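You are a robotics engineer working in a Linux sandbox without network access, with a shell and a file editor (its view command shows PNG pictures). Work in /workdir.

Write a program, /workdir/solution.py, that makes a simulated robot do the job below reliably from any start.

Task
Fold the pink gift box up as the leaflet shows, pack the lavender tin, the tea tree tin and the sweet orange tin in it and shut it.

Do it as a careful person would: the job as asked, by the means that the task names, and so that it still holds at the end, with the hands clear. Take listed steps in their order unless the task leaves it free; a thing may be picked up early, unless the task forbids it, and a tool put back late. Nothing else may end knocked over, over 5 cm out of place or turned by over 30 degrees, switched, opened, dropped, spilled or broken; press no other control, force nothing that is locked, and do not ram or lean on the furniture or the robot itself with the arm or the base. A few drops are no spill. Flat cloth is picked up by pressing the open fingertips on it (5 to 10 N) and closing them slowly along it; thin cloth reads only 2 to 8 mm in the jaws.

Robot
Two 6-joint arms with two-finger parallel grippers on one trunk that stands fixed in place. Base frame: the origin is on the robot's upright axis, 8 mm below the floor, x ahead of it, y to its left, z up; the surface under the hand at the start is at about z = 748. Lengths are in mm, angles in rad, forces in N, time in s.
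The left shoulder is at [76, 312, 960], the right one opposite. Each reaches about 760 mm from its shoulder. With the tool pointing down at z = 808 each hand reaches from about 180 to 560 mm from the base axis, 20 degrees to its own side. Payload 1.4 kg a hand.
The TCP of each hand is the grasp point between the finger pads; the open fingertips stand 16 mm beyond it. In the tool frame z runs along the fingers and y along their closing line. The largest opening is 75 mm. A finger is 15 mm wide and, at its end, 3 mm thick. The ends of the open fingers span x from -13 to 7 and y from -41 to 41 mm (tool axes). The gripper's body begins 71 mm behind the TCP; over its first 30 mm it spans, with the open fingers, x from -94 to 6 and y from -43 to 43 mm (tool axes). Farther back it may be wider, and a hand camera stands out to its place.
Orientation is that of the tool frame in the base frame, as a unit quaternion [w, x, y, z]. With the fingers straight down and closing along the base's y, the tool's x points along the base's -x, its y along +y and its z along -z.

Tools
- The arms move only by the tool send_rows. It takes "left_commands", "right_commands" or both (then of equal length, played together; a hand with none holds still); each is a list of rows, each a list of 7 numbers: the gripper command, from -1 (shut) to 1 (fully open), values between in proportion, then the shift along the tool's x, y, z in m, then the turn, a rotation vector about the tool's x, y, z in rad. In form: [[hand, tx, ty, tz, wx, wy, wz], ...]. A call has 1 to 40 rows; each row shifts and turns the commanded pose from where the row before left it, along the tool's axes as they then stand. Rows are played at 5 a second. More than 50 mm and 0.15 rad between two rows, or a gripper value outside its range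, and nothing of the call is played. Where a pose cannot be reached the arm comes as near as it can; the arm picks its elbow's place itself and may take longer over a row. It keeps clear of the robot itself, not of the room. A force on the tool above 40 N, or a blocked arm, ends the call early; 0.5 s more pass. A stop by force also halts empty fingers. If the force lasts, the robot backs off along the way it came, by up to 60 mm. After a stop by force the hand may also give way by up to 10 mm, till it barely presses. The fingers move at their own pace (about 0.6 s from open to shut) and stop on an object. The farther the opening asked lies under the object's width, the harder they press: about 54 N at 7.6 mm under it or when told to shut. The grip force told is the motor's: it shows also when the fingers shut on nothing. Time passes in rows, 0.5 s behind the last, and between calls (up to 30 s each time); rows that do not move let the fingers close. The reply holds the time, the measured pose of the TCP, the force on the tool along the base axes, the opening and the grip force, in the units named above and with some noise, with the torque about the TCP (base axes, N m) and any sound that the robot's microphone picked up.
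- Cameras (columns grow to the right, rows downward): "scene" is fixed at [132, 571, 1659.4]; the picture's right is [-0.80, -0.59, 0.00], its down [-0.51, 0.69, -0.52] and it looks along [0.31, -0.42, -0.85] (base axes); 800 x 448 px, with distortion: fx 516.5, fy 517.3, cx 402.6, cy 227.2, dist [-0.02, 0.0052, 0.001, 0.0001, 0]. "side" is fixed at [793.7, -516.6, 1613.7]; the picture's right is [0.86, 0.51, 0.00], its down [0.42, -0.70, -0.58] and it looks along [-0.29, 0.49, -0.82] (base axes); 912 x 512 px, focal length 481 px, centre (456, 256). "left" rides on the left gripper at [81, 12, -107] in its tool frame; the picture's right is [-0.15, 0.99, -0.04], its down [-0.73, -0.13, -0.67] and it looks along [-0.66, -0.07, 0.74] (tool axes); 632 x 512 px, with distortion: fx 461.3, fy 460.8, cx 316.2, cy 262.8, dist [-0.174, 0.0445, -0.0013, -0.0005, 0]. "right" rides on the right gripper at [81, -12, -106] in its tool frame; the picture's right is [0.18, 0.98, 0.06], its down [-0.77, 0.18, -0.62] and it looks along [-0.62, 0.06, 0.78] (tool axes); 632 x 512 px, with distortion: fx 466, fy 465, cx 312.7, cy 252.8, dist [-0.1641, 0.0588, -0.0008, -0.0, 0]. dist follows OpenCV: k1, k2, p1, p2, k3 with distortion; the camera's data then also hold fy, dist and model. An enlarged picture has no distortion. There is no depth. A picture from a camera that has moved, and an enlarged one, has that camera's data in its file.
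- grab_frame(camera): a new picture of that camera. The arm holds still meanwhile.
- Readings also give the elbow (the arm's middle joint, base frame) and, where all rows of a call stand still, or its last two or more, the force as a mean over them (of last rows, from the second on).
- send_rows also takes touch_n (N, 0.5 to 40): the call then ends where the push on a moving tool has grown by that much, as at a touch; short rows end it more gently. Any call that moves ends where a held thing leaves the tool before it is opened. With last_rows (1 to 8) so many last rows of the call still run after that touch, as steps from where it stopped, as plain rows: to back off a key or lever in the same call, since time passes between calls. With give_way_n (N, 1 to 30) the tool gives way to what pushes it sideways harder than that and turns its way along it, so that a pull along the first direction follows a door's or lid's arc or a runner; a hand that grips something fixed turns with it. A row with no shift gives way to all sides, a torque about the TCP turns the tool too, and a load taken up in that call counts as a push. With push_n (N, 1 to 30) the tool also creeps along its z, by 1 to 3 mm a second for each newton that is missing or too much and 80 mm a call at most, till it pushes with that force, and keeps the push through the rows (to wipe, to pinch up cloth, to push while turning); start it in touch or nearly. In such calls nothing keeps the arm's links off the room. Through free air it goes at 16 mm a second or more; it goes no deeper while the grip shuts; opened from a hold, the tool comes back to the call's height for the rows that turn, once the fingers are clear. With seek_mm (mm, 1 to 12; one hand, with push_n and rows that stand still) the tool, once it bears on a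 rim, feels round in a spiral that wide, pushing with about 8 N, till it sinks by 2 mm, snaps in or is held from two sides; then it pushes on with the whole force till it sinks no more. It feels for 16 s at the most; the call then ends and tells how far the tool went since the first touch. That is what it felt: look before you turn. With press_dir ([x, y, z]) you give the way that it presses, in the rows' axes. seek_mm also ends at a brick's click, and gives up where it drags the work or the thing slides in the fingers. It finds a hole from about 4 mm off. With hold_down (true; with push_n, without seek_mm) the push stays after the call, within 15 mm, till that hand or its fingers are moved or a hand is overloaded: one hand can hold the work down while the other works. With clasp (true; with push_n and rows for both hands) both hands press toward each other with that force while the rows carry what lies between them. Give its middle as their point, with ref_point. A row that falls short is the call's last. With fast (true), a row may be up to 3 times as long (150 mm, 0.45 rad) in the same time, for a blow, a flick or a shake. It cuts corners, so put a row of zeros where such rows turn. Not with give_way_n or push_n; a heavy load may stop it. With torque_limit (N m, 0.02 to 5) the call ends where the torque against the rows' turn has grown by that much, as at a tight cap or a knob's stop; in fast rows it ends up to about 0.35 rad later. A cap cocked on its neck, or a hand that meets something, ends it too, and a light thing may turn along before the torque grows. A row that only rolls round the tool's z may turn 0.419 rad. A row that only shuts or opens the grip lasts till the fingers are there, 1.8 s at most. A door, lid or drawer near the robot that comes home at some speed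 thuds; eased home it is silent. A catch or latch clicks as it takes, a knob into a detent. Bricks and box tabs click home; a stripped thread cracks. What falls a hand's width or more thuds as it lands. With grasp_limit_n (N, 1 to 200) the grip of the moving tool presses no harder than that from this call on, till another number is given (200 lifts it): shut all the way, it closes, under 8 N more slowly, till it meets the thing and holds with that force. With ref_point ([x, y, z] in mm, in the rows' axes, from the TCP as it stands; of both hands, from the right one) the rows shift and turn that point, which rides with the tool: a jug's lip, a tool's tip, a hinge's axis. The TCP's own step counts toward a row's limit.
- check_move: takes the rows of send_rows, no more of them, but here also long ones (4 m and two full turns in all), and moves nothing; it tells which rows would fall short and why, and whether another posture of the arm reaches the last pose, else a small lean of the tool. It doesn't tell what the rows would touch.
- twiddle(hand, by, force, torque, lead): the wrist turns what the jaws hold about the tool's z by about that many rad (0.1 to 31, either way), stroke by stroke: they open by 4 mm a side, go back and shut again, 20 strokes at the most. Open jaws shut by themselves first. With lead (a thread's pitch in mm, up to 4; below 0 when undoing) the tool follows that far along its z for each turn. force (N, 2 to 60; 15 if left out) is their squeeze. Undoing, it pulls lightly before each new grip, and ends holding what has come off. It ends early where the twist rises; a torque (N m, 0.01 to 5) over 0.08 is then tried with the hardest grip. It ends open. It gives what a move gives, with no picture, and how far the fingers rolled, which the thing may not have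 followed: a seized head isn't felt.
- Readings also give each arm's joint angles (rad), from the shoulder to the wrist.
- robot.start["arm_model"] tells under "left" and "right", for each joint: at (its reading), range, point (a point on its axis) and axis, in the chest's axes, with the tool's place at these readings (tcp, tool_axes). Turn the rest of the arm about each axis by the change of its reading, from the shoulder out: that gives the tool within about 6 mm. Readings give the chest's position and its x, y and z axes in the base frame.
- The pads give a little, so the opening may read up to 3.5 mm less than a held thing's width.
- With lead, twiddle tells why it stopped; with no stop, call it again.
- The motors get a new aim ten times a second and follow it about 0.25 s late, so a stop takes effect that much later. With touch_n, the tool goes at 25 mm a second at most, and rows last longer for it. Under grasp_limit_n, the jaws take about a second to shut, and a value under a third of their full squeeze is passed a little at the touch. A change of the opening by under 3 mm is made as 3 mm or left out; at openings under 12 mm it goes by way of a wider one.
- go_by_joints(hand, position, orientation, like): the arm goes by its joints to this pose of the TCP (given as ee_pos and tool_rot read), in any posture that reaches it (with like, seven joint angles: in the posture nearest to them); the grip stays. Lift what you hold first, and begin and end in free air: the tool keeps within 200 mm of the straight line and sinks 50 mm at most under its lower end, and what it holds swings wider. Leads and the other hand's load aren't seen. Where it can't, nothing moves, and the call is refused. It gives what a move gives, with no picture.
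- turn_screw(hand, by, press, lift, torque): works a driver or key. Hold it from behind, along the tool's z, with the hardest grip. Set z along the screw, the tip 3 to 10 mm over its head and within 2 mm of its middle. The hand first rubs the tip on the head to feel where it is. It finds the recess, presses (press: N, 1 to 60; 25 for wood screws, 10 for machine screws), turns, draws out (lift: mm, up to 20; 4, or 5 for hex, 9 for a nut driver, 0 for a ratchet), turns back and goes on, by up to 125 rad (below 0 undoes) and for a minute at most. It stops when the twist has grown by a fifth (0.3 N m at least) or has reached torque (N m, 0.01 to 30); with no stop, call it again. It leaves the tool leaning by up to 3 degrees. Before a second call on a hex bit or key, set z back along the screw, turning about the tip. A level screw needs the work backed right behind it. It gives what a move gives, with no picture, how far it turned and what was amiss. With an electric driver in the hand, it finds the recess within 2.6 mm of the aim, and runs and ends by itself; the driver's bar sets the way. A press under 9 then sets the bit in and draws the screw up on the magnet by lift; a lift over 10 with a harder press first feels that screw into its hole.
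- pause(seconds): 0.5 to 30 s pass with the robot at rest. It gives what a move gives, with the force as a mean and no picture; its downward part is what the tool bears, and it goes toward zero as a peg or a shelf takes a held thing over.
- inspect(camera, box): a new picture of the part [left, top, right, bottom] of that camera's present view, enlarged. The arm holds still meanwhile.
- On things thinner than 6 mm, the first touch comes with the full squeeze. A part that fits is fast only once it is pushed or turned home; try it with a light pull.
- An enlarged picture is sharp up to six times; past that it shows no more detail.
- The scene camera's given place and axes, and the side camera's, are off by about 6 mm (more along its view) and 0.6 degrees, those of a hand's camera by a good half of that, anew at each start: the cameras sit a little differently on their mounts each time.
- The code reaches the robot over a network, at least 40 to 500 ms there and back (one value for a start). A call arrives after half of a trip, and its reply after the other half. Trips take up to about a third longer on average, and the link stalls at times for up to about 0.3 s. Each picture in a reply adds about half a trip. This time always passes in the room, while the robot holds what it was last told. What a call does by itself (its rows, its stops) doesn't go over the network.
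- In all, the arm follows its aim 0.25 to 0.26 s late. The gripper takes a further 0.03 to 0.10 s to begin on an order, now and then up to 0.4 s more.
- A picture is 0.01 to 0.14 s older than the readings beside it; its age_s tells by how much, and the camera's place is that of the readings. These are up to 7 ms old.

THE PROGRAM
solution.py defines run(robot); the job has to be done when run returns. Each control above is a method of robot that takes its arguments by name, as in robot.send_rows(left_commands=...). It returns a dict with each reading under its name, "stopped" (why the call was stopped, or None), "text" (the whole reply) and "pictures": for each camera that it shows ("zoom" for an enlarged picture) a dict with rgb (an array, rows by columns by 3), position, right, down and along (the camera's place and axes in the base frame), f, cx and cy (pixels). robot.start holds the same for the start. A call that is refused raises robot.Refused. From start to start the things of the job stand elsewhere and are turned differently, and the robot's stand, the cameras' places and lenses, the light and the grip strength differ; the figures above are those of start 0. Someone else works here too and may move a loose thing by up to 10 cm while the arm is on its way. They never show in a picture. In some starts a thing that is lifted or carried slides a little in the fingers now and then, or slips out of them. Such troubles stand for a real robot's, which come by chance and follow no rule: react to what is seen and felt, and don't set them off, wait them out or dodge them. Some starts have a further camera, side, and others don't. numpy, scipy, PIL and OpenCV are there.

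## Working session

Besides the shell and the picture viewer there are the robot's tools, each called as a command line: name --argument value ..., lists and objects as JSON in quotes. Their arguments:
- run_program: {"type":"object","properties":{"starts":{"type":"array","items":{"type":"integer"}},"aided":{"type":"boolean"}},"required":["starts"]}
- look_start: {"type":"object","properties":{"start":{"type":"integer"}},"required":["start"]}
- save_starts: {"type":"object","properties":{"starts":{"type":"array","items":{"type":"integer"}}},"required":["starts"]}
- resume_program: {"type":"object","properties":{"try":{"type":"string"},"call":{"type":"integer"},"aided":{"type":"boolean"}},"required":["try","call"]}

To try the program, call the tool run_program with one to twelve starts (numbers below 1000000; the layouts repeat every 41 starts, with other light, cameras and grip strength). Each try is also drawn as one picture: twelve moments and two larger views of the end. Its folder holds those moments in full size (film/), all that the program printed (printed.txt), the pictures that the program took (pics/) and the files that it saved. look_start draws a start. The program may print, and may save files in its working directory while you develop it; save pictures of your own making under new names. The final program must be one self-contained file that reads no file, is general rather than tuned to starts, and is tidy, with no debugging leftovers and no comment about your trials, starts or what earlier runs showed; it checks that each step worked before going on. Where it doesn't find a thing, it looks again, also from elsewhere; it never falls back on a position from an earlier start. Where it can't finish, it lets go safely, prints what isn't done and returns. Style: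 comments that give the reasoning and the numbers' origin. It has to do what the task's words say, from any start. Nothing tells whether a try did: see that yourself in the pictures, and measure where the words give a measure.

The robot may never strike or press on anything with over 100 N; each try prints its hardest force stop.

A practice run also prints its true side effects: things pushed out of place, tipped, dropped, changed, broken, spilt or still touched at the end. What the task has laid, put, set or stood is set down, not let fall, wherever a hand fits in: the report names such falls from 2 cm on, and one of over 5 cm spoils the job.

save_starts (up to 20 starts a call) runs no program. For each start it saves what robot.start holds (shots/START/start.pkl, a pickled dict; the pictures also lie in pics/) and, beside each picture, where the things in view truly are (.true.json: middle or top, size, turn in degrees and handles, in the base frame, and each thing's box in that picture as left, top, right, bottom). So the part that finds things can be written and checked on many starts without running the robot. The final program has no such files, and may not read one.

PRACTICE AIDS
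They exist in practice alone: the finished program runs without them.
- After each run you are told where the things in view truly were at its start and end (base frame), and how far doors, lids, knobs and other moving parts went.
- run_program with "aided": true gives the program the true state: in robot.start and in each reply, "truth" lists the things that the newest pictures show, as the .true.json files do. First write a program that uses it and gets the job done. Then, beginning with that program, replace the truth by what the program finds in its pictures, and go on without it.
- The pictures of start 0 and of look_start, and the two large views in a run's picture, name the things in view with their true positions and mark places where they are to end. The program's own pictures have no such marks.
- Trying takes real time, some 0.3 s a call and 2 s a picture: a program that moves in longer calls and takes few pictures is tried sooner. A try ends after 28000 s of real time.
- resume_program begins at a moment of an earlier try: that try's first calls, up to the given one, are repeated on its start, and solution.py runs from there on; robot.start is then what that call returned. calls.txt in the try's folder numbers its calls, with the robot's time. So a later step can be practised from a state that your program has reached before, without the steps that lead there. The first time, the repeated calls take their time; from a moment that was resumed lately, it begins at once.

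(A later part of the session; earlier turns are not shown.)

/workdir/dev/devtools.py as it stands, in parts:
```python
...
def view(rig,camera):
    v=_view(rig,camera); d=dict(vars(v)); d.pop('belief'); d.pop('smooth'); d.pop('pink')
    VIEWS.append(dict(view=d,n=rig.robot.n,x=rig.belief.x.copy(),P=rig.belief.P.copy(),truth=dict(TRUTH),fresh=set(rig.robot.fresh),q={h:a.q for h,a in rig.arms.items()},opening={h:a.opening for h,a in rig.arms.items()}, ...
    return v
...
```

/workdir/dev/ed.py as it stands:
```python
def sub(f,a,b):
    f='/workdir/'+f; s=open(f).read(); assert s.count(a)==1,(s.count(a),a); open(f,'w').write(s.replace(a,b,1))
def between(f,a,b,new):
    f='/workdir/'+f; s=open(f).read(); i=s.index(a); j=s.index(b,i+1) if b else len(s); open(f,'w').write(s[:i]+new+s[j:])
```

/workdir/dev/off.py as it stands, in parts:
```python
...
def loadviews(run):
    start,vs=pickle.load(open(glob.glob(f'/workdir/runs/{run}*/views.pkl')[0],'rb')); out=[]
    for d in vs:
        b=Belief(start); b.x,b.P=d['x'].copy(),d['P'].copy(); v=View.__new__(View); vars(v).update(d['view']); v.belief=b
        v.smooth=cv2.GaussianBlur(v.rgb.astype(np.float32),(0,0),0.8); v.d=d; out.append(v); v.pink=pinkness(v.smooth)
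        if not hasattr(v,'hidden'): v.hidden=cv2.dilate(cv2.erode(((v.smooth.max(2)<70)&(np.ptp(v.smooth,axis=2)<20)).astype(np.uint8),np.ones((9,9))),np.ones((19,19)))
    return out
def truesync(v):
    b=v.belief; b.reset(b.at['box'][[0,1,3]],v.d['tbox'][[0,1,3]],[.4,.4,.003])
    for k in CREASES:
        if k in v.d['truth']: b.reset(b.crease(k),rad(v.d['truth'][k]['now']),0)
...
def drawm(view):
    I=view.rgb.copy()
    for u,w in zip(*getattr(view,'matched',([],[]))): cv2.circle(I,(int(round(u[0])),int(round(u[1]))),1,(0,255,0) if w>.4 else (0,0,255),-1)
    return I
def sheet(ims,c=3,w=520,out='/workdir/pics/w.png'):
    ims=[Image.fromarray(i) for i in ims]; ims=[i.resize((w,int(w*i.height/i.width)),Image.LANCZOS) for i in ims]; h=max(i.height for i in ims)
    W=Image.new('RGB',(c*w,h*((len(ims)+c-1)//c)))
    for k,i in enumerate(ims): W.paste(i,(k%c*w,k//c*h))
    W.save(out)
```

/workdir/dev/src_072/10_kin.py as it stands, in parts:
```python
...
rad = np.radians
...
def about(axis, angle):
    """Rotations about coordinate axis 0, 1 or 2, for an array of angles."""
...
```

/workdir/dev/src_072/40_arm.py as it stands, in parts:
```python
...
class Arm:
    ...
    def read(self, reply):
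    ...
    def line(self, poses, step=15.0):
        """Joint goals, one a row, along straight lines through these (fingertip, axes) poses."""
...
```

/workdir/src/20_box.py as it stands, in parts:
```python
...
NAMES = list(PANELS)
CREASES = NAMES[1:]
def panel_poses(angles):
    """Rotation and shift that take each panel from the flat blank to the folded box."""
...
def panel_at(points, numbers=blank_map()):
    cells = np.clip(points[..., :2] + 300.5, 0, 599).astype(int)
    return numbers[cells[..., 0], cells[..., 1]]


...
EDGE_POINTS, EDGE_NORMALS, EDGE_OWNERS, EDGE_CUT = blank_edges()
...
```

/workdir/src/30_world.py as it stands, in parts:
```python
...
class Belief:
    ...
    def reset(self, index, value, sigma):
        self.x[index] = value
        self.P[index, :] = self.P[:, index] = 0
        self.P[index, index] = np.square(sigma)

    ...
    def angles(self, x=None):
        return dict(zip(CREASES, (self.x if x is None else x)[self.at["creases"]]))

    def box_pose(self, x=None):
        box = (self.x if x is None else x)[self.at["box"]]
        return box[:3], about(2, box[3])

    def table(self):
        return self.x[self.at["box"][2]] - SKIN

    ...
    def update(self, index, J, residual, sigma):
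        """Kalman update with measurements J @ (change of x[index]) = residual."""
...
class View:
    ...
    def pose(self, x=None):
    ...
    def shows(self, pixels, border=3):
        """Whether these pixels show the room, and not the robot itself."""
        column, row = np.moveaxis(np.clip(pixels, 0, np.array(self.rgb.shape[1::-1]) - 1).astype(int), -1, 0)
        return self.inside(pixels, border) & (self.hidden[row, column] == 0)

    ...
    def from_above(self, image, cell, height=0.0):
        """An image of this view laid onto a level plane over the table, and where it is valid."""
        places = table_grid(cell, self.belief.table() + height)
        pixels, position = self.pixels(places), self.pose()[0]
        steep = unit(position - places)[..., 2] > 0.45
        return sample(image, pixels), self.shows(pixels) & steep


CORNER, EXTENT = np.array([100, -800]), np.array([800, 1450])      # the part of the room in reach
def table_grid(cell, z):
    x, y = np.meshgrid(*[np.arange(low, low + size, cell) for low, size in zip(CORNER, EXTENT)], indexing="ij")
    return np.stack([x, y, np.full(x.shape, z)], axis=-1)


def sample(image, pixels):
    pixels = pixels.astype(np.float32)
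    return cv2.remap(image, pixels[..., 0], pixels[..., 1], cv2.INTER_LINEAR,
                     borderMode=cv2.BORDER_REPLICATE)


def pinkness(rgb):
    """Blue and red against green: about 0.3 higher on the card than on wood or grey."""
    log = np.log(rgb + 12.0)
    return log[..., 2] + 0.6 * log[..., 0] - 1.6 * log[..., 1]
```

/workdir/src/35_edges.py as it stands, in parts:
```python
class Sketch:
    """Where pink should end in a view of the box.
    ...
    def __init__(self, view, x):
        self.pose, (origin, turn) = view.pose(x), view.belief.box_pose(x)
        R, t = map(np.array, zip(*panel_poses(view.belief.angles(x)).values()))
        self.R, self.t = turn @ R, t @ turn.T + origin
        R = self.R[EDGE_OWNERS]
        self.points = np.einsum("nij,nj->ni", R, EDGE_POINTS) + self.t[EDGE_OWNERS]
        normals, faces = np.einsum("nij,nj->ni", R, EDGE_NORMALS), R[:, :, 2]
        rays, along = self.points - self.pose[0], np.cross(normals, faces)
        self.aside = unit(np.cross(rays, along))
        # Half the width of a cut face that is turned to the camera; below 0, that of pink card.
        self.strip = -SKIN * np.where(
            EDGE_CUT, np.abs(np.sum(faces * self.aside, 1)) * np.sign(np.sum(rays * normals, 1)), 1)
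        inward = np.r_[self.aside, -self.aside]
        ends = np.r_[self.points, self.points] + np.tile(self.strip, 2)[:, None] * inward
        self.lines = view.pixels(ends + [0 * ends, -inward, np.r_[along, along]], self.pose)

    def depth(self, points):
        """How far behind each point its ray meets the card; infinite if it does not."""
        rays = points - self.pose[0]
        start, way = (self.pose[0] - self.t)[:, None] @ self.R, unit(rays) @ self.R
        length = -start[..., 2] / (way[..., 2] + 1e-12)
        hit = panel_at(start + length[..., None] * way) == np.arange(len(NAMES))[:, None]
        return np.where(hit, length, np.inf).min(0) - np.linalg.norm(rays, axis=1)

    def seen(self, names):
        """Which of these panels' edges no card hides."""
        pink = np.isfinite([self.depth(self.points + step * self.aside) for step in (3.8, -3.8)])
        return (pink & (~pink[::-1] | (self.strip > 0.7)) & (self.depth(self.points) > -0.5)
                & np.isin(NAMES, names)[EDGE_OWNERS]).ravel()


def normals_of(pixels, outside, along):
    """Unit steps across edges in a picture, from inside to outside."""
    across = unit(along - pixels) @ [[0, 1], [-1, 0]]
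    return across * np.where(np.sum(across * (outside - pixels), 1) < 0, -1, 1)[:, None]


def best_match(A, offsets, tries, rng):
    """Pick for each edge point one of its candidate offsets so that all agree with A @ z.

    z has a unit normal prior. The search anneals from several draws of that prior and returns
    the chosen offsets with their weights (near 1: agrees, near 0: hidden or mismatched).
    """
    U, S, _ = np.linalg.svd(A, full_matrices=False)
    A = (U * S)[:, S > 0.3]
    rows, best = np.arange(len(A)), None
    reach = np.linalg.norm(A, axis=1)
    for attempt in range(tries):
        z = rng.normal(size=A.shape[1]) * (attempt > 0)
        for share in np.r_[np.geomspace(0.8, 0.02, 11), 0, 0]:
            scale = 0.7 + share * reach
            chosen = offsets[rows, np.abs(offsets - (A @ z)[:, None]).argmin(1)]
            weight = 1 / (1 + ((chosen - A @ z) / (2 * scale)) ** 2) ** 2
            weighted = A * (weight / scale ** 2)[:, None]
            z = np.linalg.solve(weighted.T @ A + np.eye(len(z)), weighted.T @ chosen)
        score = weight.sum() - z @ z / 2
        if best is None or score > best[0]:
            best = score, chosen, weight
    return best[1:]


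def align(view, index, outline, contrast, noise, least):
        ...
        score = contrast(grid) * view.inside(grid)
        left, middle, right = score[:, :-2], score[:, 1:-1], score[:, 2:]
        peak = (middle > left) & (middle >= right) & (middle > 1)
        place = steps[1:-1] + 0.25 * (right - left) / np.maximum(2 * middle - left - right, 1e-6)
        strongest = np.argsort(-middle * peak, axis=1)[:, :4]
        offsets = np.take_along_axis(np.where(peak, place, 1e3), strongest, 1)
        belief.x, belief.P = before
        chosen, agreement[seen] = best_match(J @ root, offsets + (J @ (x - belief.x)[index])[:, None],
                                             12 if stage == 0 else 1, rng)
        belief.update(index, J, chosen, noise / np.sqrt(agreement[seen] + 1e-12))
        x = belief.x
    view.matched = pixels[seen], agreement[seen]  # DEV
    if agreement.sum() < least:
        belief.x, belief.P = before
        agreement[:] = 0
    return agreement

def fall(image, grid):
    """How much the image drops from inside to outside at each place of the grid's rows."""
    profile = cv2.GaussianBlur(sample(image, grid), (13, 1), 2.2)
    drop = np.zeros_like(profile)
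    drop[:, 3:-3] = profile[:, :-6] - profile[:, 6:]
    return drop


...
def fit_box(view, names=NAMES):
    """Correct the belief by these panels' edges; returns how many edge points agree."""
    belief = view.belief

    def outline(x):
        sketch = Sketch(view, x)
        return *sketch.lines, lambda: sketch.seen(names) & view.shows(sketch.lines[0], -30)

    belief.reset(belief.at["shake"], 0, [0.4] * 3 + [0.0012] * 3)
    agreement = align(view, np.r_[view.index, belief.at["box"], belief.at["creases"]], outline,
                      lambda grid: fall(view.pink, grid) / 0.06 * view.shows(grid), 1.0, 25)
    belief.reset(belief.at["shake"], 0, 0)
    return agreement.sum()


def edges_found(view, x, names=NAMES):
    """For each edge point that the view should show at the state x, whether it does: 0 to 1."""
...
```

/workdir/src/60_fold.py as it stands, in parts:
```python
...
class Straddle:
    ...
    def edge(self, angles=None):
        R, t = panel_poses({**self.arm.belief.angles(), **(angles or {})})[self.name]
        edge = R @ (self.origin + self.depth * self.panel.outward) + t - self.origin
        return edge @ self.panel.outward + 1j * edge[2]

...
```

```bash
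cd /workdir && cat > /tmp/a.py <<'EOF'
exec(open('/workdir/dev/off.py').read())
import collections
D=collections.defaultdict(list)
for run in ['074','075_start0','075_start2','075_start4','075_start12','075_start18','058','059','064','066','067','069','070','072']:
    for v in loadviews(run):
        T=v.d['truth']; tb=v.d['tbox']; R=about(2,tb[3]); an={k:rad(T[k]['now']) for k in CREASES if k in T}; ps=panel_poses(an)
        for k in CREASES:
            if k in v.d['fresh']:
                Rk,t=ps[k]; D[k,abs(an[k])>1].append(np.r_[((np.array(T[k]['centre'])-tb[:3])@R-t)@Rk,((np.array(T[k]['pivot'])-tb[:3])@R-t)@Rk])
for k in CREASES:
    for f in (False,True):
        if D[k,f]: print(k,f,len(D[k,f]),np.mean(D[k,f],0).round(1))
print(T['front'],T['top'],T['inner'],T['back ear+'])
EOF
python3 /tmp/a.py
```

```text
front False 103 [ -0.  -85.8   0.   -0.  -61.6   0.1]
front True 21 [ -0.  -85.6  -0.   -0.1 -61.6   0.1]
top False 91 [  -0.  -113.3    0.1   -0.  -109.7    0.1]
top True 37 [  -0.2 -113.2   -0.3    0.1 -109.4   -0. ]
inner False 84 [   0.  -139.9    0.1    0.1 -116.4    0.1]
inner True 35 [   0.1 -139.7    0.1    0.2 -116.7    0.1]
back False 136 [ 0.1 85.7 -0.  -0.1 61.5 -0. ]
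lid False 137 [ -0.1 166.4  -0.   -0.  109.6   0. ]
flap False 60 [  0.  242.1  -0.1   0.  222.5  -0.1]
flap True 17 [  0.1 242.   -0.2   0.2 222.2  -0.5]
side+ False 86 [120.9  -0.1   0.   96.4  -0.1   0. ]
side+ True 56 [120.6  -0.   -0.1  96.5  -0.1  -0.1]
side- False 77 [-120.7   -0.1    0.   -96.5    0.     0. ]
side- True 56 [-120.6   -0.    -0.   -96.5   -0.     0. ]
front ear+ False 79 [120.3 -87.4   0.  121.3 -58.4   0. ]
front ear+ True 26 [120.7 -87.4  -0.1 121.5 -58.1   0.1]
front ear- False 50 [-120.4  -87.4    0.  -121.2  -58.2    0. ]
front ear- True 22 [-120.5  -87.4    0.3 -121.5  -58.2   -0.1]
back ear+ False 90 [120.5  85.1   0.  121.3  58.3   0. ]
back ear+ True 44 [120.6  85.2   0.1 121.5  58.1   0.2]
back ear- False 80 [-120.4   85.2   -0.  -121.2   58.1   -0. ]
back ear- True 43 [-120.4   85.3   -0.  -121.5   58.4    0.1]
wing+ False 79 [109.6 168.8  -0.   91.8 166.3  -0. ]
wing+ True 27 [110.1 169.    0.   92.2 166.2   0.1]
wing- False 49 [-109.6  168.9    0.   -91.8  166.4    0. ]
wing- True 18 [-110.2  168.6    0.2  -92.2  166.4    0.2]
{'name': 'pink gift box front wall', 'centre': [370.0, -62.0, 775.0], 'moves': 'turns', 'axis': [0.99, -0.12, 0.0], 'pivot': [370.0, -62.0, 751.0], 'now': 89.5, 'shut_open': [90.0, 0.0]} {'name': 'pink gift box wall top', 'centre': [370.0, -65.0, 800.0], 'moves': 'turns', 'axis': [0.99, -0.12, 0.0], 'pivot': [370.0, -61.0, 799.0], 'now': 79.2, 'shut_open': [90.0, 0.0]} {'name': 'pink gift box inner wall', 'centre': [369.0, -69.0, 777.0], 'handles': [[369.0, -69.0, 761.0]], 'moves': 'turns', 'axis': [0.99, -0.12, 0.0], 'pivot': [369.0, -68.0, 800.0], 'now': 99.8, 'shut_open': [90.0, 0.0]} {'name': 'pink gift box right back ear', 'centre': [287.0, -173.0, 775.0], 'handles': [[307.0, -177.0, 771.0]], 'moves': 'turns',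 'axis': [0.0, 0.0, 1.0], 'pivot': [260.0, -169.0, 776.0], 'now': 88.1, 'shut_open': [90.0, 0.0]}
```

```bash
cd /workdir && cat > dev/v3.py <<'EOF'
exec(open('/workdir/dev/off.py').read())
import collections
for mode in ('log','sqrt','lin'):
  E=collections.defaultdict(list); tot=[0,0,0]
  for run in ['058','059','064','066','067','069','070','072']:
    for v in loadviews(run):
        if mode=='sqrt': v.pink=(np.sqrt(v.smooth+4)@np.float32([.6,-1.6,1]))/6.5
        if mode=='lin': v.pink=(v.smooth@np.float32([.6,-1.6,1]))/120
        truesync(v); n=fit_box(v); b=v.belief; s=Sketch(v,b.x); m=s.seen(NAMES)&v.shows(s.lines[0])
        if n==0: continue
        tot[0]+=n; tot[1]+=m.sum(); tot[2]+=edges_found(v,b.x).sum()
        L=s.lines[:,m]; st=np.arange(-8,8.1,.5); f=fall(v.pink,L[0,:,None]+normals_of(*L)[:,None]*st[:,None])[:,8:-8]; off=st[8:-8][f.argmax(1)]
        mm=np.linalg.norm(np.r_[s.points,s.points][m]-s.pose[0],axis=1)/v.focal[0]
        for o,c,w,k,ok in zip(off*mm,np.tile(EDGE_CUT,2)[m],np.tile(s.strip,2)[m],np.tile(EDGE_OWNERS,2)[m],f.max(1)>.06):
            if ok: E[('crease '+NAMES[k]) if not c else 'strip' if w>.7 else 'thin' if w>0 else 'back'].append(o)
  print(mode,np.round(tot),' | '.join(f'{k} {len(e)} {np.mean(e):.2f}±{np.std(e):.2f}' for k,e in sorted(E.items()) if len(e)>40))
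EOF
time python3 dev/v3.py
```

```text
log [ 8337. 11739. 10969.] back 2404 -0.23±0.86 | crease back 43 -0.20±1.13 | crease floor 493 -0.51±0.93 | crease front 555 0.32±0.76 | crease lid 642 -0.81±1.02 | crease side+ 285 -0.97±1.51 | crease side- 358 -0.84±1.35 | crease top 318 2.75±0.74 | strip 5053 -0.32±0.87 | thin 1138 0.05±0.83
sqrt [ 8540. 11743. 10775.] back 2403 -0.21±0.84 | crease back 42 -0.23±1.16 | crease floor 474 -0.57±0.97 | crease front 555 0.39±0.70 | crease lid 637 -0.84±1.01 | crease side+ 285 -0.81±1.50 | crease side- 356 -0.60±1.42 | crease top 318 2.88±0.68 | strip 4961 -0.24±0.85 | thin 1138 0.07±0.79
lin [ 8852. 11747. 10844.] back 2401 -0.18±0.82 | crease back 45 -0.43±1.20 | crease floor 457 -0.51±1.02 | crease front 556 0.46±0.66 | crease lid 629 -0.88±1.00 | crease side+ 283 -0.58±1.44 | crease side- 353 -0.22±1.40 | crease top 318 2.96±0.63 | strip 5120 -0.14±0.88 | thin 1139 0.09±0.75
real	0m22.169s
user	0m28.204s
sys	0m0.152s
```

```bash
cd /workdir && cat > /tmp/e.py <<'EOF'
exec(open('/workdir/dev/ed.py').read())
sub('src/35_edges.py','''        pink = np.isfinite([self.depth(self.points + step * self.aside) for step in (3.8, -3.8)])
        return (pink & (~pink[::-1] | (self.strip > 0.7))''','''        far, near = np.isfinite([[self.depth(self.points + step * side * self.aside) for side in (1, -1)]
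                                 for step in (3.8, 0.8)])
        return (far & (~(far | near)[::-1] | (self.strip > 0.7))''')
sub('src/35_edges.py','np.sign(np.sum(rays * normals, 1)), 1)','np.sign(np.sum(rays * normals, 1)), 0.6)')
sub('dev/v3.py',"('log','sqrt','lin')","('sqrt','lin','norm')")
sub('dev/v3.py',"        truesync","        if mode=='norm': v.pink=(v.smooth@np.float32([.6,-1.6,1]))/(cv2.blur(v.smooth.max(2),(41,41))*.7+12)\n        truesync")
EOF
python3 /tmp/e.py; python3 dev/v3.py
```

```text
sqrt [ 8164. 10805.  9863.] back 2304 -0.19±0.85 | crease floor 404 -0.19±1.09 | crease front 549 0.94±0.81 | crease lid 537 -0.53±1.14 | crease side+ 191 -0.06±0.95 | crease side- 206 -0.36±1.05 | strip 4957 -0.23±0.86 | thin 1098 0.07±0.79
lin [ 8455. 10799.  9958.] back 2301 -0.16±0.83 | crease floor 384 -0.11±1.13 | crease front 549 1.00±0.75 | crease lid 530 -0.61±1.12 | crease side+ 190 0.07±0.91 | crease side- 207 -0.10±1.10 | strip 5119 -0.13±0.91 | thin 1097 0.09±0.76
norm [ 8542. 10801. 10206.] back 2308 -0.18±0.85 | crease floor 418 -0.18±1.17 | crease front 549 0.98±0.76 | crease lid 538 -0.59±1.12 | crease side+ 190 0.03±0.91 | crease side- 209 -0.17±1.12 | strip 5234 -0.19±0.88 | thin 1098 0.07±0.76
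```

```bash
cd /workdir && cat > /tmp/e.py <<'EOF'
exec(open('/workdir/dev/ed.py').read())
between('src/30_world.py','def pinkness',None,'''def pinkness(rgb):
    """Blue and red against green, for the light there is: about 0.3 more on the card than on wood or grey."""
    return rgb @ np.float32([0.6, -1.6, 1]) / (0.7 * cv2.blur(rgb.max(2), (41, 41)) + 12)
''')
sub('src/35_edges.py','view.shows(grid), 1.0, 25)','view.shows(grid), noise, 25)')
sub('src/35_edges.py','''    belief.reset(belief.at["shake"], 0, [0.4]''','''    noise = 1.0 if max(belief.angles().values()) < 0.1 else 3.0    # px; folded edges are less true
    belief.reset(belief.at["shake"], 0, [0.4]''')
EOF
python3 /tmp/e.py; python3 dev/v2.py; cat > /tmp/a.py <<'EOF'
exec(open('/workdir/dev/off.py').read())
vs=loadviews('066'); ims=[]
for i in (2,4):
    v=vs[i]; truesync(v); fit_box(v); ims.append(drawm(v))
sheet(ims,2,950)
EOF
python3 /tmp/a.py
```

```text
058 0.92 1.9s [ 0.2  0.1 -0. ]  | unsure be+ be-
058 0.92 1.9s [-0.2 -0.9  0. ]  | unsure be+ be-
058 0.95 1.8s [-0.1  0.2 -0. ]  | unsure be+ be-
059 0.93 1.3s [ 0.2  1.5 -0.1]  | unsure inner be+
059 0.94 1.4s [ 0.3 -0.2 -0.1]  | unsure fe+ be+
059 0.89 1.6s [-0.   1.3  0. ] be-=-38+2.8(1.1) | unsure inner
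059 0.94 1.4s [-0.3  0.7 -0.2]  | unsure fe- be-
059 0.94 1.5s [-0.2  0.4 -0. ] s+=87-3.2(0.8) | unsure be+
059 0.95 1.5s [ 0.6 -0.1 -0. ] be-=-38+2.7(1.0) | unsure be+
059 0.80 1.5s [-1.  2.  0.]  | unsure be+
059 0.93 1.5s [-0.3 -0.2 -0. ]  | unsure fe+
066 0.88 0.7s [-0.6  0.   0. ]  | unsure flap w+
066 0.93 0.6s [0.2 0.3 0. ]  | unsure flap w+ w-
066 0.93 0.7s [0.5 0.8 0. ]  | unsure flap w+ w-
066 0.94 0.9s [0.1 1.2 0. ]  | unsure flap w-
066 0.90 0.8s [-0.3  1.  -0. ] fe-=90-7.0(1.1) | unsure flap w+ w-
066 0.89 0.9s [ 0.5  0.5 -0. ]  | unsure flap w+
066 0.88 0.9s [ 0.7  0.8 -0. ]  | unsure flap w+
066 0.88 0.9s [-0.2  0.7 -0. ]  | unsure
066 0.86 1.0s [-0.4  1.3 -0. ]  | unsure w-
066 0.93 1.1s [-0.2  0.6 -0. ]  | unsure
069 0.88 0.7s [-0.1  1.3 -0. ]  | unsure
069 0.89 0.7s [-1.1 -0.5  0. ]  | unsure flap
069 0.91 0.7s [-0.7  0.  -0. ]  | unsure flap
070 0.89 0.5s [ 0.8 -0.5 -0. ]  | unsure
070 0.84 0.7s [-1.2 -1.9 -0. ]  | unsure
070 0.92 0.7s [ 0.7  1.2 -0. ]  | unsure
072 0.83 1.1s [ 0.5 -0.3 -0. ] fe-=90-4.6(0.8) | unsure
```

View /workdir/pics/w.png

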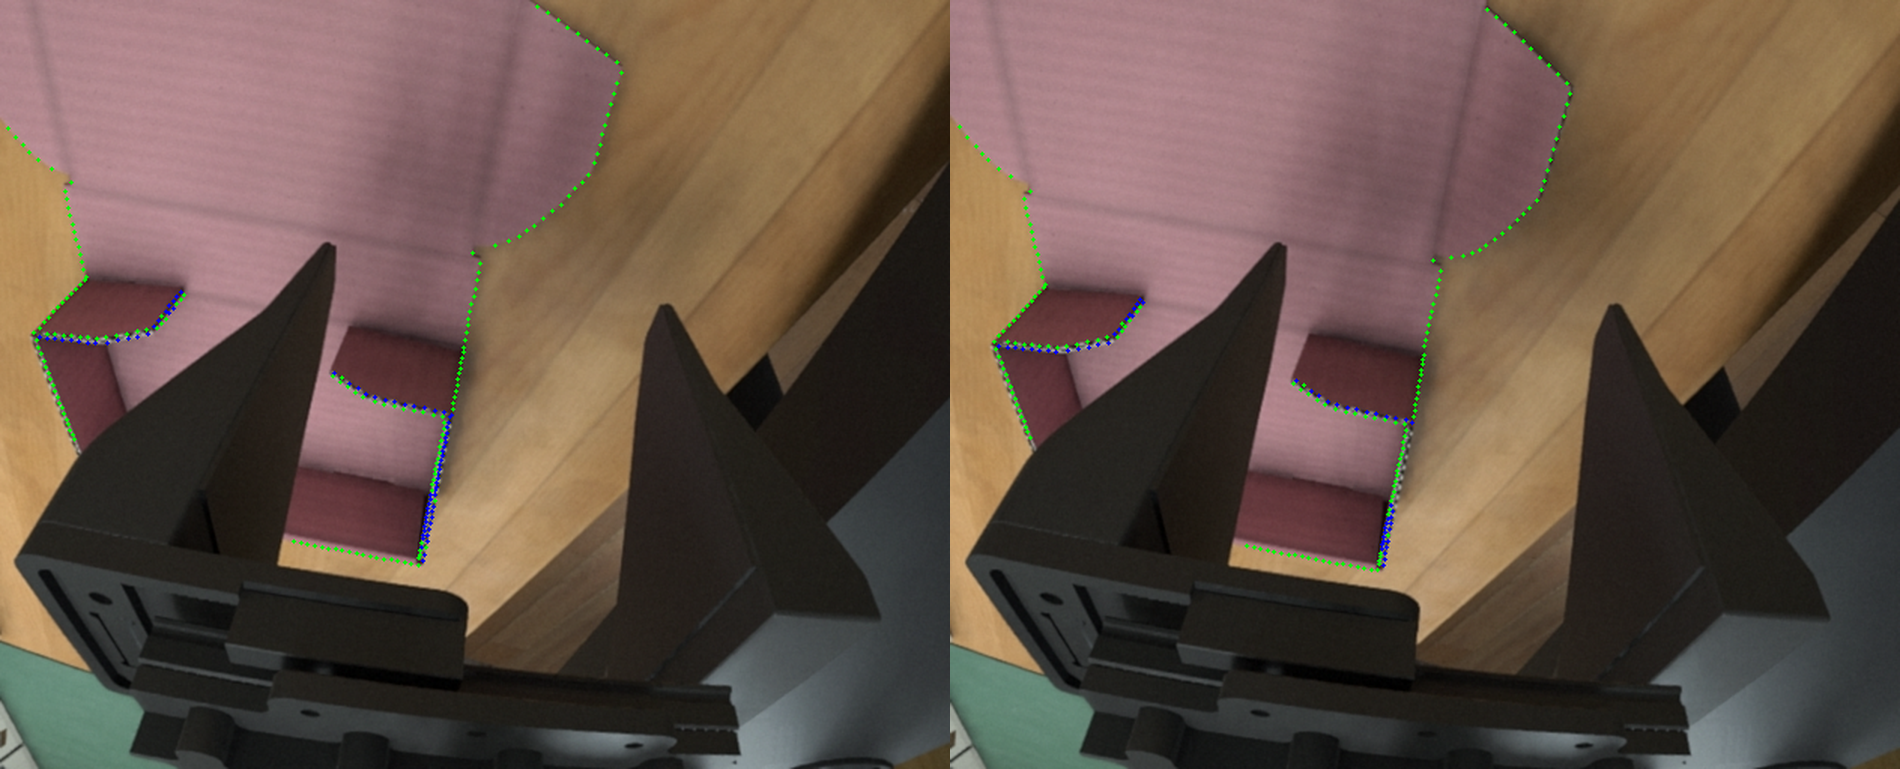

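```bash
cd /workdir
cut -c1-130 runs/064_start3/log.txt | head -50; echo; cut -c1-150 runs/072_start3/log.txt | tail -42
```

```text
519  l 54,-57,17 err -1.5,0.1,0.5 F 0.0,0.0,-12 open 8.7 24.1 box=[367, -168, 751],171,t0 front=90 top=70 inner=110 s+=90 s-=90 fe
      [90.0, 69.6, 110.5]
521  l 54,-56,18 err -1.4,1.0,1.6 F 0.0,0.0,-18 open 8.7 24.2 
      [90.0, 70.0, 110.0]
523  l 55,-56,16 err -0.6,0.6,2.5 F 0.0,0.0,-22 open 8.7 24.3 top=75 inner=106
      [89.8, 74.7, 105.6]
   !! 525 ['heard: click, click']
525  l 56,-57,15 err 0.1,0.3,3.6 F 0.0,0.0,-25 open 9.1 24.5 top=81 inner=100
      [89.6, 80.8, 99.7]
527  l 57,-58,7.9 err 1.0,-1.0,-0.0 F 0.0,0.0,-27 open 9.1 26.2 
      [89.6, 80.9, 99.6]
529  l 57,-58,4.6 err 0.9,-1.0,-0.3 F 0.0,0.0,-27 open 9.1 26.1 
      [89.7, 80.9, 99.6]
531  l 55,-57,7.5 err -0.8,0.3,2.5 F 0.0,0.0,-10 open 8.7 24.4 
      [89.7, 80.9, 99.6]
533  l 57,-58,2.4 err 1.5,-1.1,-2.6 F 0.0,0.0,0.0 open 19.8 0.0 top=80 inner=99
      [89.5, 80.2, 98.8]
535  l 56,-58,61 err 0.7,-0.1,-1.8 F 0.0,0.0,0.0 open 19.8 0.0 
      [89.5, 80.2, 98.8]
537  l 55,-57,64 err -0.2,1.0,0.8 F 0.0,0.0,0.0 
      [89.5, 80.2, 98.8]
539  l 56,-59,50 err 0.5,-1.3,-0.8 F 0.0,0.0,-3.0 
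      [89.5, 80.3, 98.7]
541  l 55,-59,50 err -0.2,-1.5,-0.7 F 0.0,0.0,-8.0 
      [89.5, 80.3, 98.7]
543  l 55,-58,51 err 0.4,-0.7,-0.3 F 0.0,0.0,-14 
      [89.5, 80.3, 98.7]
545  l 55,-58,51 err 0.3,-0.1,0.1 F 0.0,0.0,-20 
      [89.5, 80.3, 98.7]
547  l 57,-58,50 err 1.8,-0.5,-0.9 F 0.0,0.0,-26 
      [89.5, 80.3, 98.7]
  glance right 76 0.1,-0.0,0.1
CHECKPOINT front 558
558 658s == end box=[367, -168, 751],171,t0 front=90 top=80 inner=99 s+=90 s-=90 fe+=90 fe-=90 be+=88 be-=83

PLAN 34 right #42 room 65 price 0 z 0.0,-0.6,-0.8 x 1.0,0.0,0.0 hold 0.0,-58,50 z 0.1,0.8,-0.6 0.2s
795 swing_to l -0.4,-57,177 err -0.4,1.1,-0.6 F 0.0,0.0,0.0 box=[363, -123, 751],173,t0 front=90 top=79 inner=100 back=43 lid=1 flap=70 s+=90 s-=89 fe
  glance left 86 -0.1,-0.1,-0.2
  glance right 83 -0.0,0.0,-0.0
811 follow r -0.6,166,95 err -0.6,-3.6,1.5 F -0.0,-1.4,0.1 lid=2
813 follow r -0.0,111,104 err -0.0,-2.9,1.3 F -0.0,-2.3,-0.6 back=80 lid=4
815 follow r 1.5,76,77 err 1.5,0.1,-1.6 F -0.0,-2.7,-2.1 back=91 lid=16 be+=90 be-=90
817 follow r 0.2,56,64 err 0.1,2.2,-2.1 F -0.0,-1.8,-3.4 back=90 lid=41
819 follow r 0.4,50,58 err 0.3,3.2,-3.9 F 0.0,-1.4,-3.6 lid=50 w+=88
821 close_lid l 3.5,-55,55 err 0.7,0.4,0.9 F 0.0,0.0,0.0 lid=51
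823 close_lid l 3.4,-89,64 err 0.6,1.5,-1.9 F 0.0,0.0,0.0 
825 follow_both r 0.1,50,59 err 0.1,4.0,-2.6 F 0.0,0.0,-3.4 lid=54
54.19289720243176 [  0.2 -42.2  32.2] 53.21278936322083
827 follow_both r -0.0,50,58 err -0.1,4.3,-1.8 F 0.0,0.0,-3.3 lid=57
57.64445335434248 [ -0.1 -44.2  29.7] 53.07650318937866
829 close_lid r -0.0,49,59 err -0.1,3.6,-1.0 F 0.0,0.0,-3.3 open 52.4 0.7 
CHECKPOINT half 831
833 close_lid l 1.9,-55,107 err -1.6,-0.8,-0.4 F 0.0,0.0,0.0 
835 follow_both l 1.1,-52,99 err -2.0,0.5,-0.7 F -0.0,1.0,-0.6 
837 follow_both l 1.2,-49,93 err -1.0,2.3,-0.5 F 0.0,3.8,-1.4 box=[363, -122, 751],173,t0 lid=58 flap=85
839 follow_both l 0.9,-47,91 err -0.4,2.2,2.1 F -0.0,5.0,-1.2 flap=93
841 follow_both l -2.4,-42,88 err -2.6,3.5,4.0 F 0.0,5.9,-1.2 back=86 lid=65 flap=98 be+=89 be-=89
843 follow_both l -3.8,-41,87 err -3.1,1.9,7.0 F -0.0,6.5,-0.9 back=85 lid=66 flap=103
845 follow_both l -2.9,-40,82 err -1.8,4.4,6.8 F 0.0,6.5,-0.6 lid=68 flap=110
847 follow_both l -2.7,-42,71 err -0.7,5.8,7.1 F 0.0,6.6,0.1 back=88 lid=66 flap=118 be+=90 be-=90
849 follow_both l -2.9,-43,66 err 0.0,6.5,7.4 F -0.0,6.5,0.7 back=90 lid=68 flap=126
851 follow_both l 0.3,-51,59 err 2.5,2.7,0.5 F -0.0,3.1,0.3 back=86 lid=79 flap=94 be+=89 be-=89
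853 follow_both l 3.7,-66,59 err 1.6,0.5,-0.7 F 0.0,0.0,0.0 box=[363, -123, 751],173,t0 lid=82 flap=93 w-=88
858 swing_to l 112,-505,231 err -0.3,0.5,0.7 F 0.0,0.0,0.0 box=[363, -124, 751],173,t0
860 follow r -1.6,38,51 err -1.7,-3.5,-1.4 F 0.0,0.0,-11 open 52.4 0.1 back=87 lid=90 flap=90
862 follow r -1.4,37,48 err -1.5,-4.0,-0.5 F 0.0,0.0,-11 open 52.4 0.0 back=88 lid=96 flap=84 s-=90 be-=90
864  r -1.4,37,49 err -1.5,-4.2,-0.3 F 0.0,0.0,-14 open 52.4 0.2 
866  r -1.3,37,49 err -1.4,-4.5,0.2 F 0.0,0.0,-20 open 52.4 0.0 
CHECKPOINT pressed 868
871 let_go r 0.2,41,49 err 0.1,-0.7,0.2 F 0.0,0.0,0.0 open 52.4 0.1 be-=89
876 979s ==  box=[363, -124, 751],173,t0 front=90 top=79 inner=100 back=88 lid=96 flap=84 s+=90 s-=90 fe+=90 fe-=90 be+=89 be-=89 w+=88 w-=88
878 1010s == end box=[363, -124, 751],173,t0 front=90 top=79 inner=100 back=88 lid=96 flap=84 s+=90 s-=90 fe+=90 fe-=90 be+=89 be-=89 w+=88 w-=88
```

```bash
cd /workdir && cat > src/37_table.py <<'EOF'


# ---------------------------------------------------------------------------
# What else is on the table
# ---------------------------------------------------------------------------

TIN_RADIUS, TIN_HEIGHT, TRAY_FLOOR = 25.0, 17.0, 5.0
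# The ring on each label, by what it takes from the white's red, green and blue.
TIN_RINGS = {"lavender tin": (0.5, 0.85, 0.2), "tea tree tin": (0.7, 0.35, 0.6),
             "sweet orange tin": (0.1, 0.45, 0.9)}


def find_tins(view):
    """The tins that a picture shows, by name: the middle of each one's lid, if it is on the tray."""
    cell, height = 2, TRAY_FLOOR + TIN_HEIGHT
    pale = np.log(view.smooth.min(2) + 30)
    radius = cell * np.hypot(*np.mgrid[-15:16, -15:16])
    kernel = np.interp(radius, [15, 19, 22, 26, 29, 30], [0.6, -2, 2.4, -0.5, -0.5, 0])
    image, valid = view.from_above(pale, cell, height)
    rough = cv2.filter2D(image, -1, kernel - (radius < 30) * kernel.sum() / (radius < 30).sum()) * valid
    peaks = np.argwhere((rough == cv2.dilate(rough, np.ones((15, 15)))) & (rough > 0))
    # A label is white at 14.5 and at 22.5 mm from its middle, and has its ring between.
    circles = np.multiply.outer([14.5, 19, 22.5], about(2, np.arange(24) * np.pi / 12) @ X)
    shifts = np.array(list(itertools.product(np.arange(-5, 5.1, 0.5), np.arange(-5, 5.1, 0.5), [0])))
    found = []
    for peak in peaks[np.argsort(-rough[tuple(peaks.T)])[:12]]:
        middles = np.r_[CORNER + cell * peak, view.belief.table() + height] + shifts
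        pixels = view.pixels(middles[:, None] + circles.reshape(-1, 3))
        inner, ring, outer = np.split(sample(pale, pixels) * view.shows(pixels), 3, axis=1)
        best = (inner + outer - 2 * ring).sum(1).argmax()
        share = np.mean((inner - ring > 0.08)[best] & (outer - ring > 0.03)[best])
        white, colour, _ = np.median(sample(view.smooth, pixels[best].reshape(3, -1, 2)), axis=1)
        taken = 1 - colour / np.maximum(white, 1)
        if share > 0.7 and np.ptp(taken) > 0.06:
            name = max(TIN_RINGS, key=lambda name: np.corrcoef(taken, TIN_RINGS[name])[0, 1])
            found.append((share, name, middles[best]))
    return {name: middle for _, name, middle in sorted(found, key=lambda entry: entry[0])}


def surface(rgb):
    """Red and blue against green, which shadows leave as they are, and roughness."""
    log = np.log(rgb + 12.0)
    grey = log.mean(2)
    return np.dstack([log[..., ::2] - log[..., 1:2],
                      cv2.blur(np.abs(grey - cv2.GaussianBlur(grey, (0, 0), 2.5)), (9, 9))])


class Clutter:
    """A map of all that does not look like the table around the flat blank, and the table's edge."""

    CELL = 5
    LOW, TALL = 26.0, 80.0      # the tins on their tray, and a basket

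    def __init__(self, views, tins):
        self.belief = views[0].belief
        origin, turn = self.belief.box_pose()
        places = table_grid(self.CELL, self.belief.table())
        away = self.distances(panel_at((places - origin) @ turn) >= 0)
        seen, bare = np.zeros((2,) + away.shape)
        for camera in {view.camera for view in views}:
            maps = [view.from_above(surface(view.smooth), self.CELL) for view in views if view.camera == camera]
            wood = np.median(np.concatenate([image[valid & (away > 8) & (away < 40)] for image, valid in maps]), 0)
            for image, valid in maps:
                seen += valid & (away > 12)
                bare += (valid & (away > 12) & (np.linalg.norm((image - wood)[..., :2], axis=2) < 0.09)
                         & (image[..., 2] < 0.008 + 1.5 * wood[2]))
        share = bare / np.maximum(seen, 1)
        near = (seen > 0) & (np.abs(places[..., 1] - origin[1]) < 450)
        self.inward, self.edge = self.near_edge(places[near], share[near], origin)
        taken = (share < 0.3) & (away > 12) & (places @ self.inward > self.edge + 40)
        taken = cv2.morphologyEx(taken.astype(np.uint8), cv2.MORPH_OPEN, np.ones((5, 5))) > 0
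        tray = np.min([np.linalg.norm(places - tin, axis=2) for tin in tins], axis=0) < 115
        self.tray, self.tall = self.distances(taken & tray), self.distances(taken & ~tray)

    def distances(self, mask):
        outside, inside = (cv2.distanceTransform(m.astype(np.uint8), cv2.DIST_L2, 5) for m in (~mask, mask))
        return self.CELL * np.minimum(outside - inside, 200)

    def near_edge(self, places, share, origin):
        """The straight line, between robot and box, before which the table's look ends most sharply."""
        lines = []
        for inward in about(2, rad(np.arange(-35, 36))) @ X:
            before = ((origin - places) @ inward / self.CELL).astype(int)
            count, total = (np.bincount(before[before >= 0], weights[before >= 0], 80)
                            for weights in (np.ones_like(share), share))
            profile = (total + 1) / (count + 3)
            lines += [(profile[i - 8:i].mean() - 1.5 * profile[i:i + 2].mean() - 0.5 * profile[i:i + 8].mean(),
                       inward, origin @ inward - self.CELL * i) for i in range(12, 70)]
        return max(lines, key=lambda line: line[0])[1:]

    def gap(self, points, tray=True):
        """Distance of points from the clutter. Tall things may be 15 mm wider at their top."""
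        cells = np.clip(((points[..., :2] - CORNER) / self.CELL + 0.5).astype(int), 0, np.array(self.tall.shape) - 1)
        cells, height = (cells[..., 0], cells[..., 1]), points[..., 2] - self.belief.table()
        gap = np.maximum(self.tall[cells] - np.minimum(height / 4, 15), height - self.TALL)
        return np.minimum(gap, np.maximum(self.tray[cells], height - self.LOW)) if tray else gap
EOF
sed -i 's/scale = 0.7 + share \* reach/scale = finest + share * reach/; s/def best_match(A, offsets, tries, rng)/def best_match(A, offsets, finest, tries, rng)/; s/12 if stage == 0 else 1, rng)/0.4 + 0.3 * noise, 12 if stage == 0 else 1, rng)/' src/35_edges.py
cat > dev/v4.py <<'EOF'
exec(open('/workdir/dev/off.py').read())
ims=[]
for run in sys.argv[1:]:
    vs=loadviews(run); vs=[v for v in vs if max(v.belief.angles().values())<.1][:17]; b=vs[-1].belief; tins={}; T=vs[-1].d['truth']; t=time.time(); out=[]
    for v in vs:
        v.belief=b; f=find_tins(v); tins.update(f)
        for n in TIN_RINGS:
            c=np.array(T[n]['centre'],float)+[0,0,8.5]; vis=v.shows(v.pixels(c+24*about(2,np.arange(8)*.785)@X)).all()
            if n in f: out.append(f"{n[0]}{np.linalg.norm((f[n]-c)[:2]):.0f}")
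            elif vis: out.append(n[0]+'-'+v.camera[0])
    C=Clutter(vs,list(tins.values())); print(run,f'{time.time()-t:.1f}s',*out,C.inward,round(C.edge))
    G=table_grid(5,b.table()); M=[v.from_above(v.smooth,5) for v in vs]; I=(sum(m*o[...,None] for m,o in M)/np.maximum(sum(o for m,o in M),1)[...,None]).astype(np.uint8)
    I[np.abs(C.tall-3)<3]=255,0,0; I[np.abs(C.tray-3)<3]=0,255,0; I[np.abs(G@C.inward-C.edge)<2.5]=0,255,255; ims.append(I[::-1,::-1])
sheet(ims,3,560)
EOF
python3 dev/v4.py 074 075_start0 075_start2 075_start4 075_start12 075_start18
```

```text
074 1.6s l-s t-s s-s l-r l5 t4 s5 t1 l4 t5 t9 s9 [ 0.97 -0.24  0.  ] 180
075_start0 1.6s t-s t4 s4 [1.   0.02 0.  ] 272
075_start2 1.5s l-r t3 l-r l3 t3 s3 t4 s3 [1.   0.03 0.  ] 233
075_start4 1.6s l-s t-s s-s t6 l-r s-r t5 s6 [0.97 0.22 0.  ] 267
075_start12 1.5s l3 t2 s3 s6 l7 t7 s8 [ 0.99 -0.16  0.  ] 272
075_start18 1.6s l-s t-s s-s l7 s7 l5 l-r s6 l7 s7 l-l t9 s-l [0.99 0.16 0.  ] 256
```

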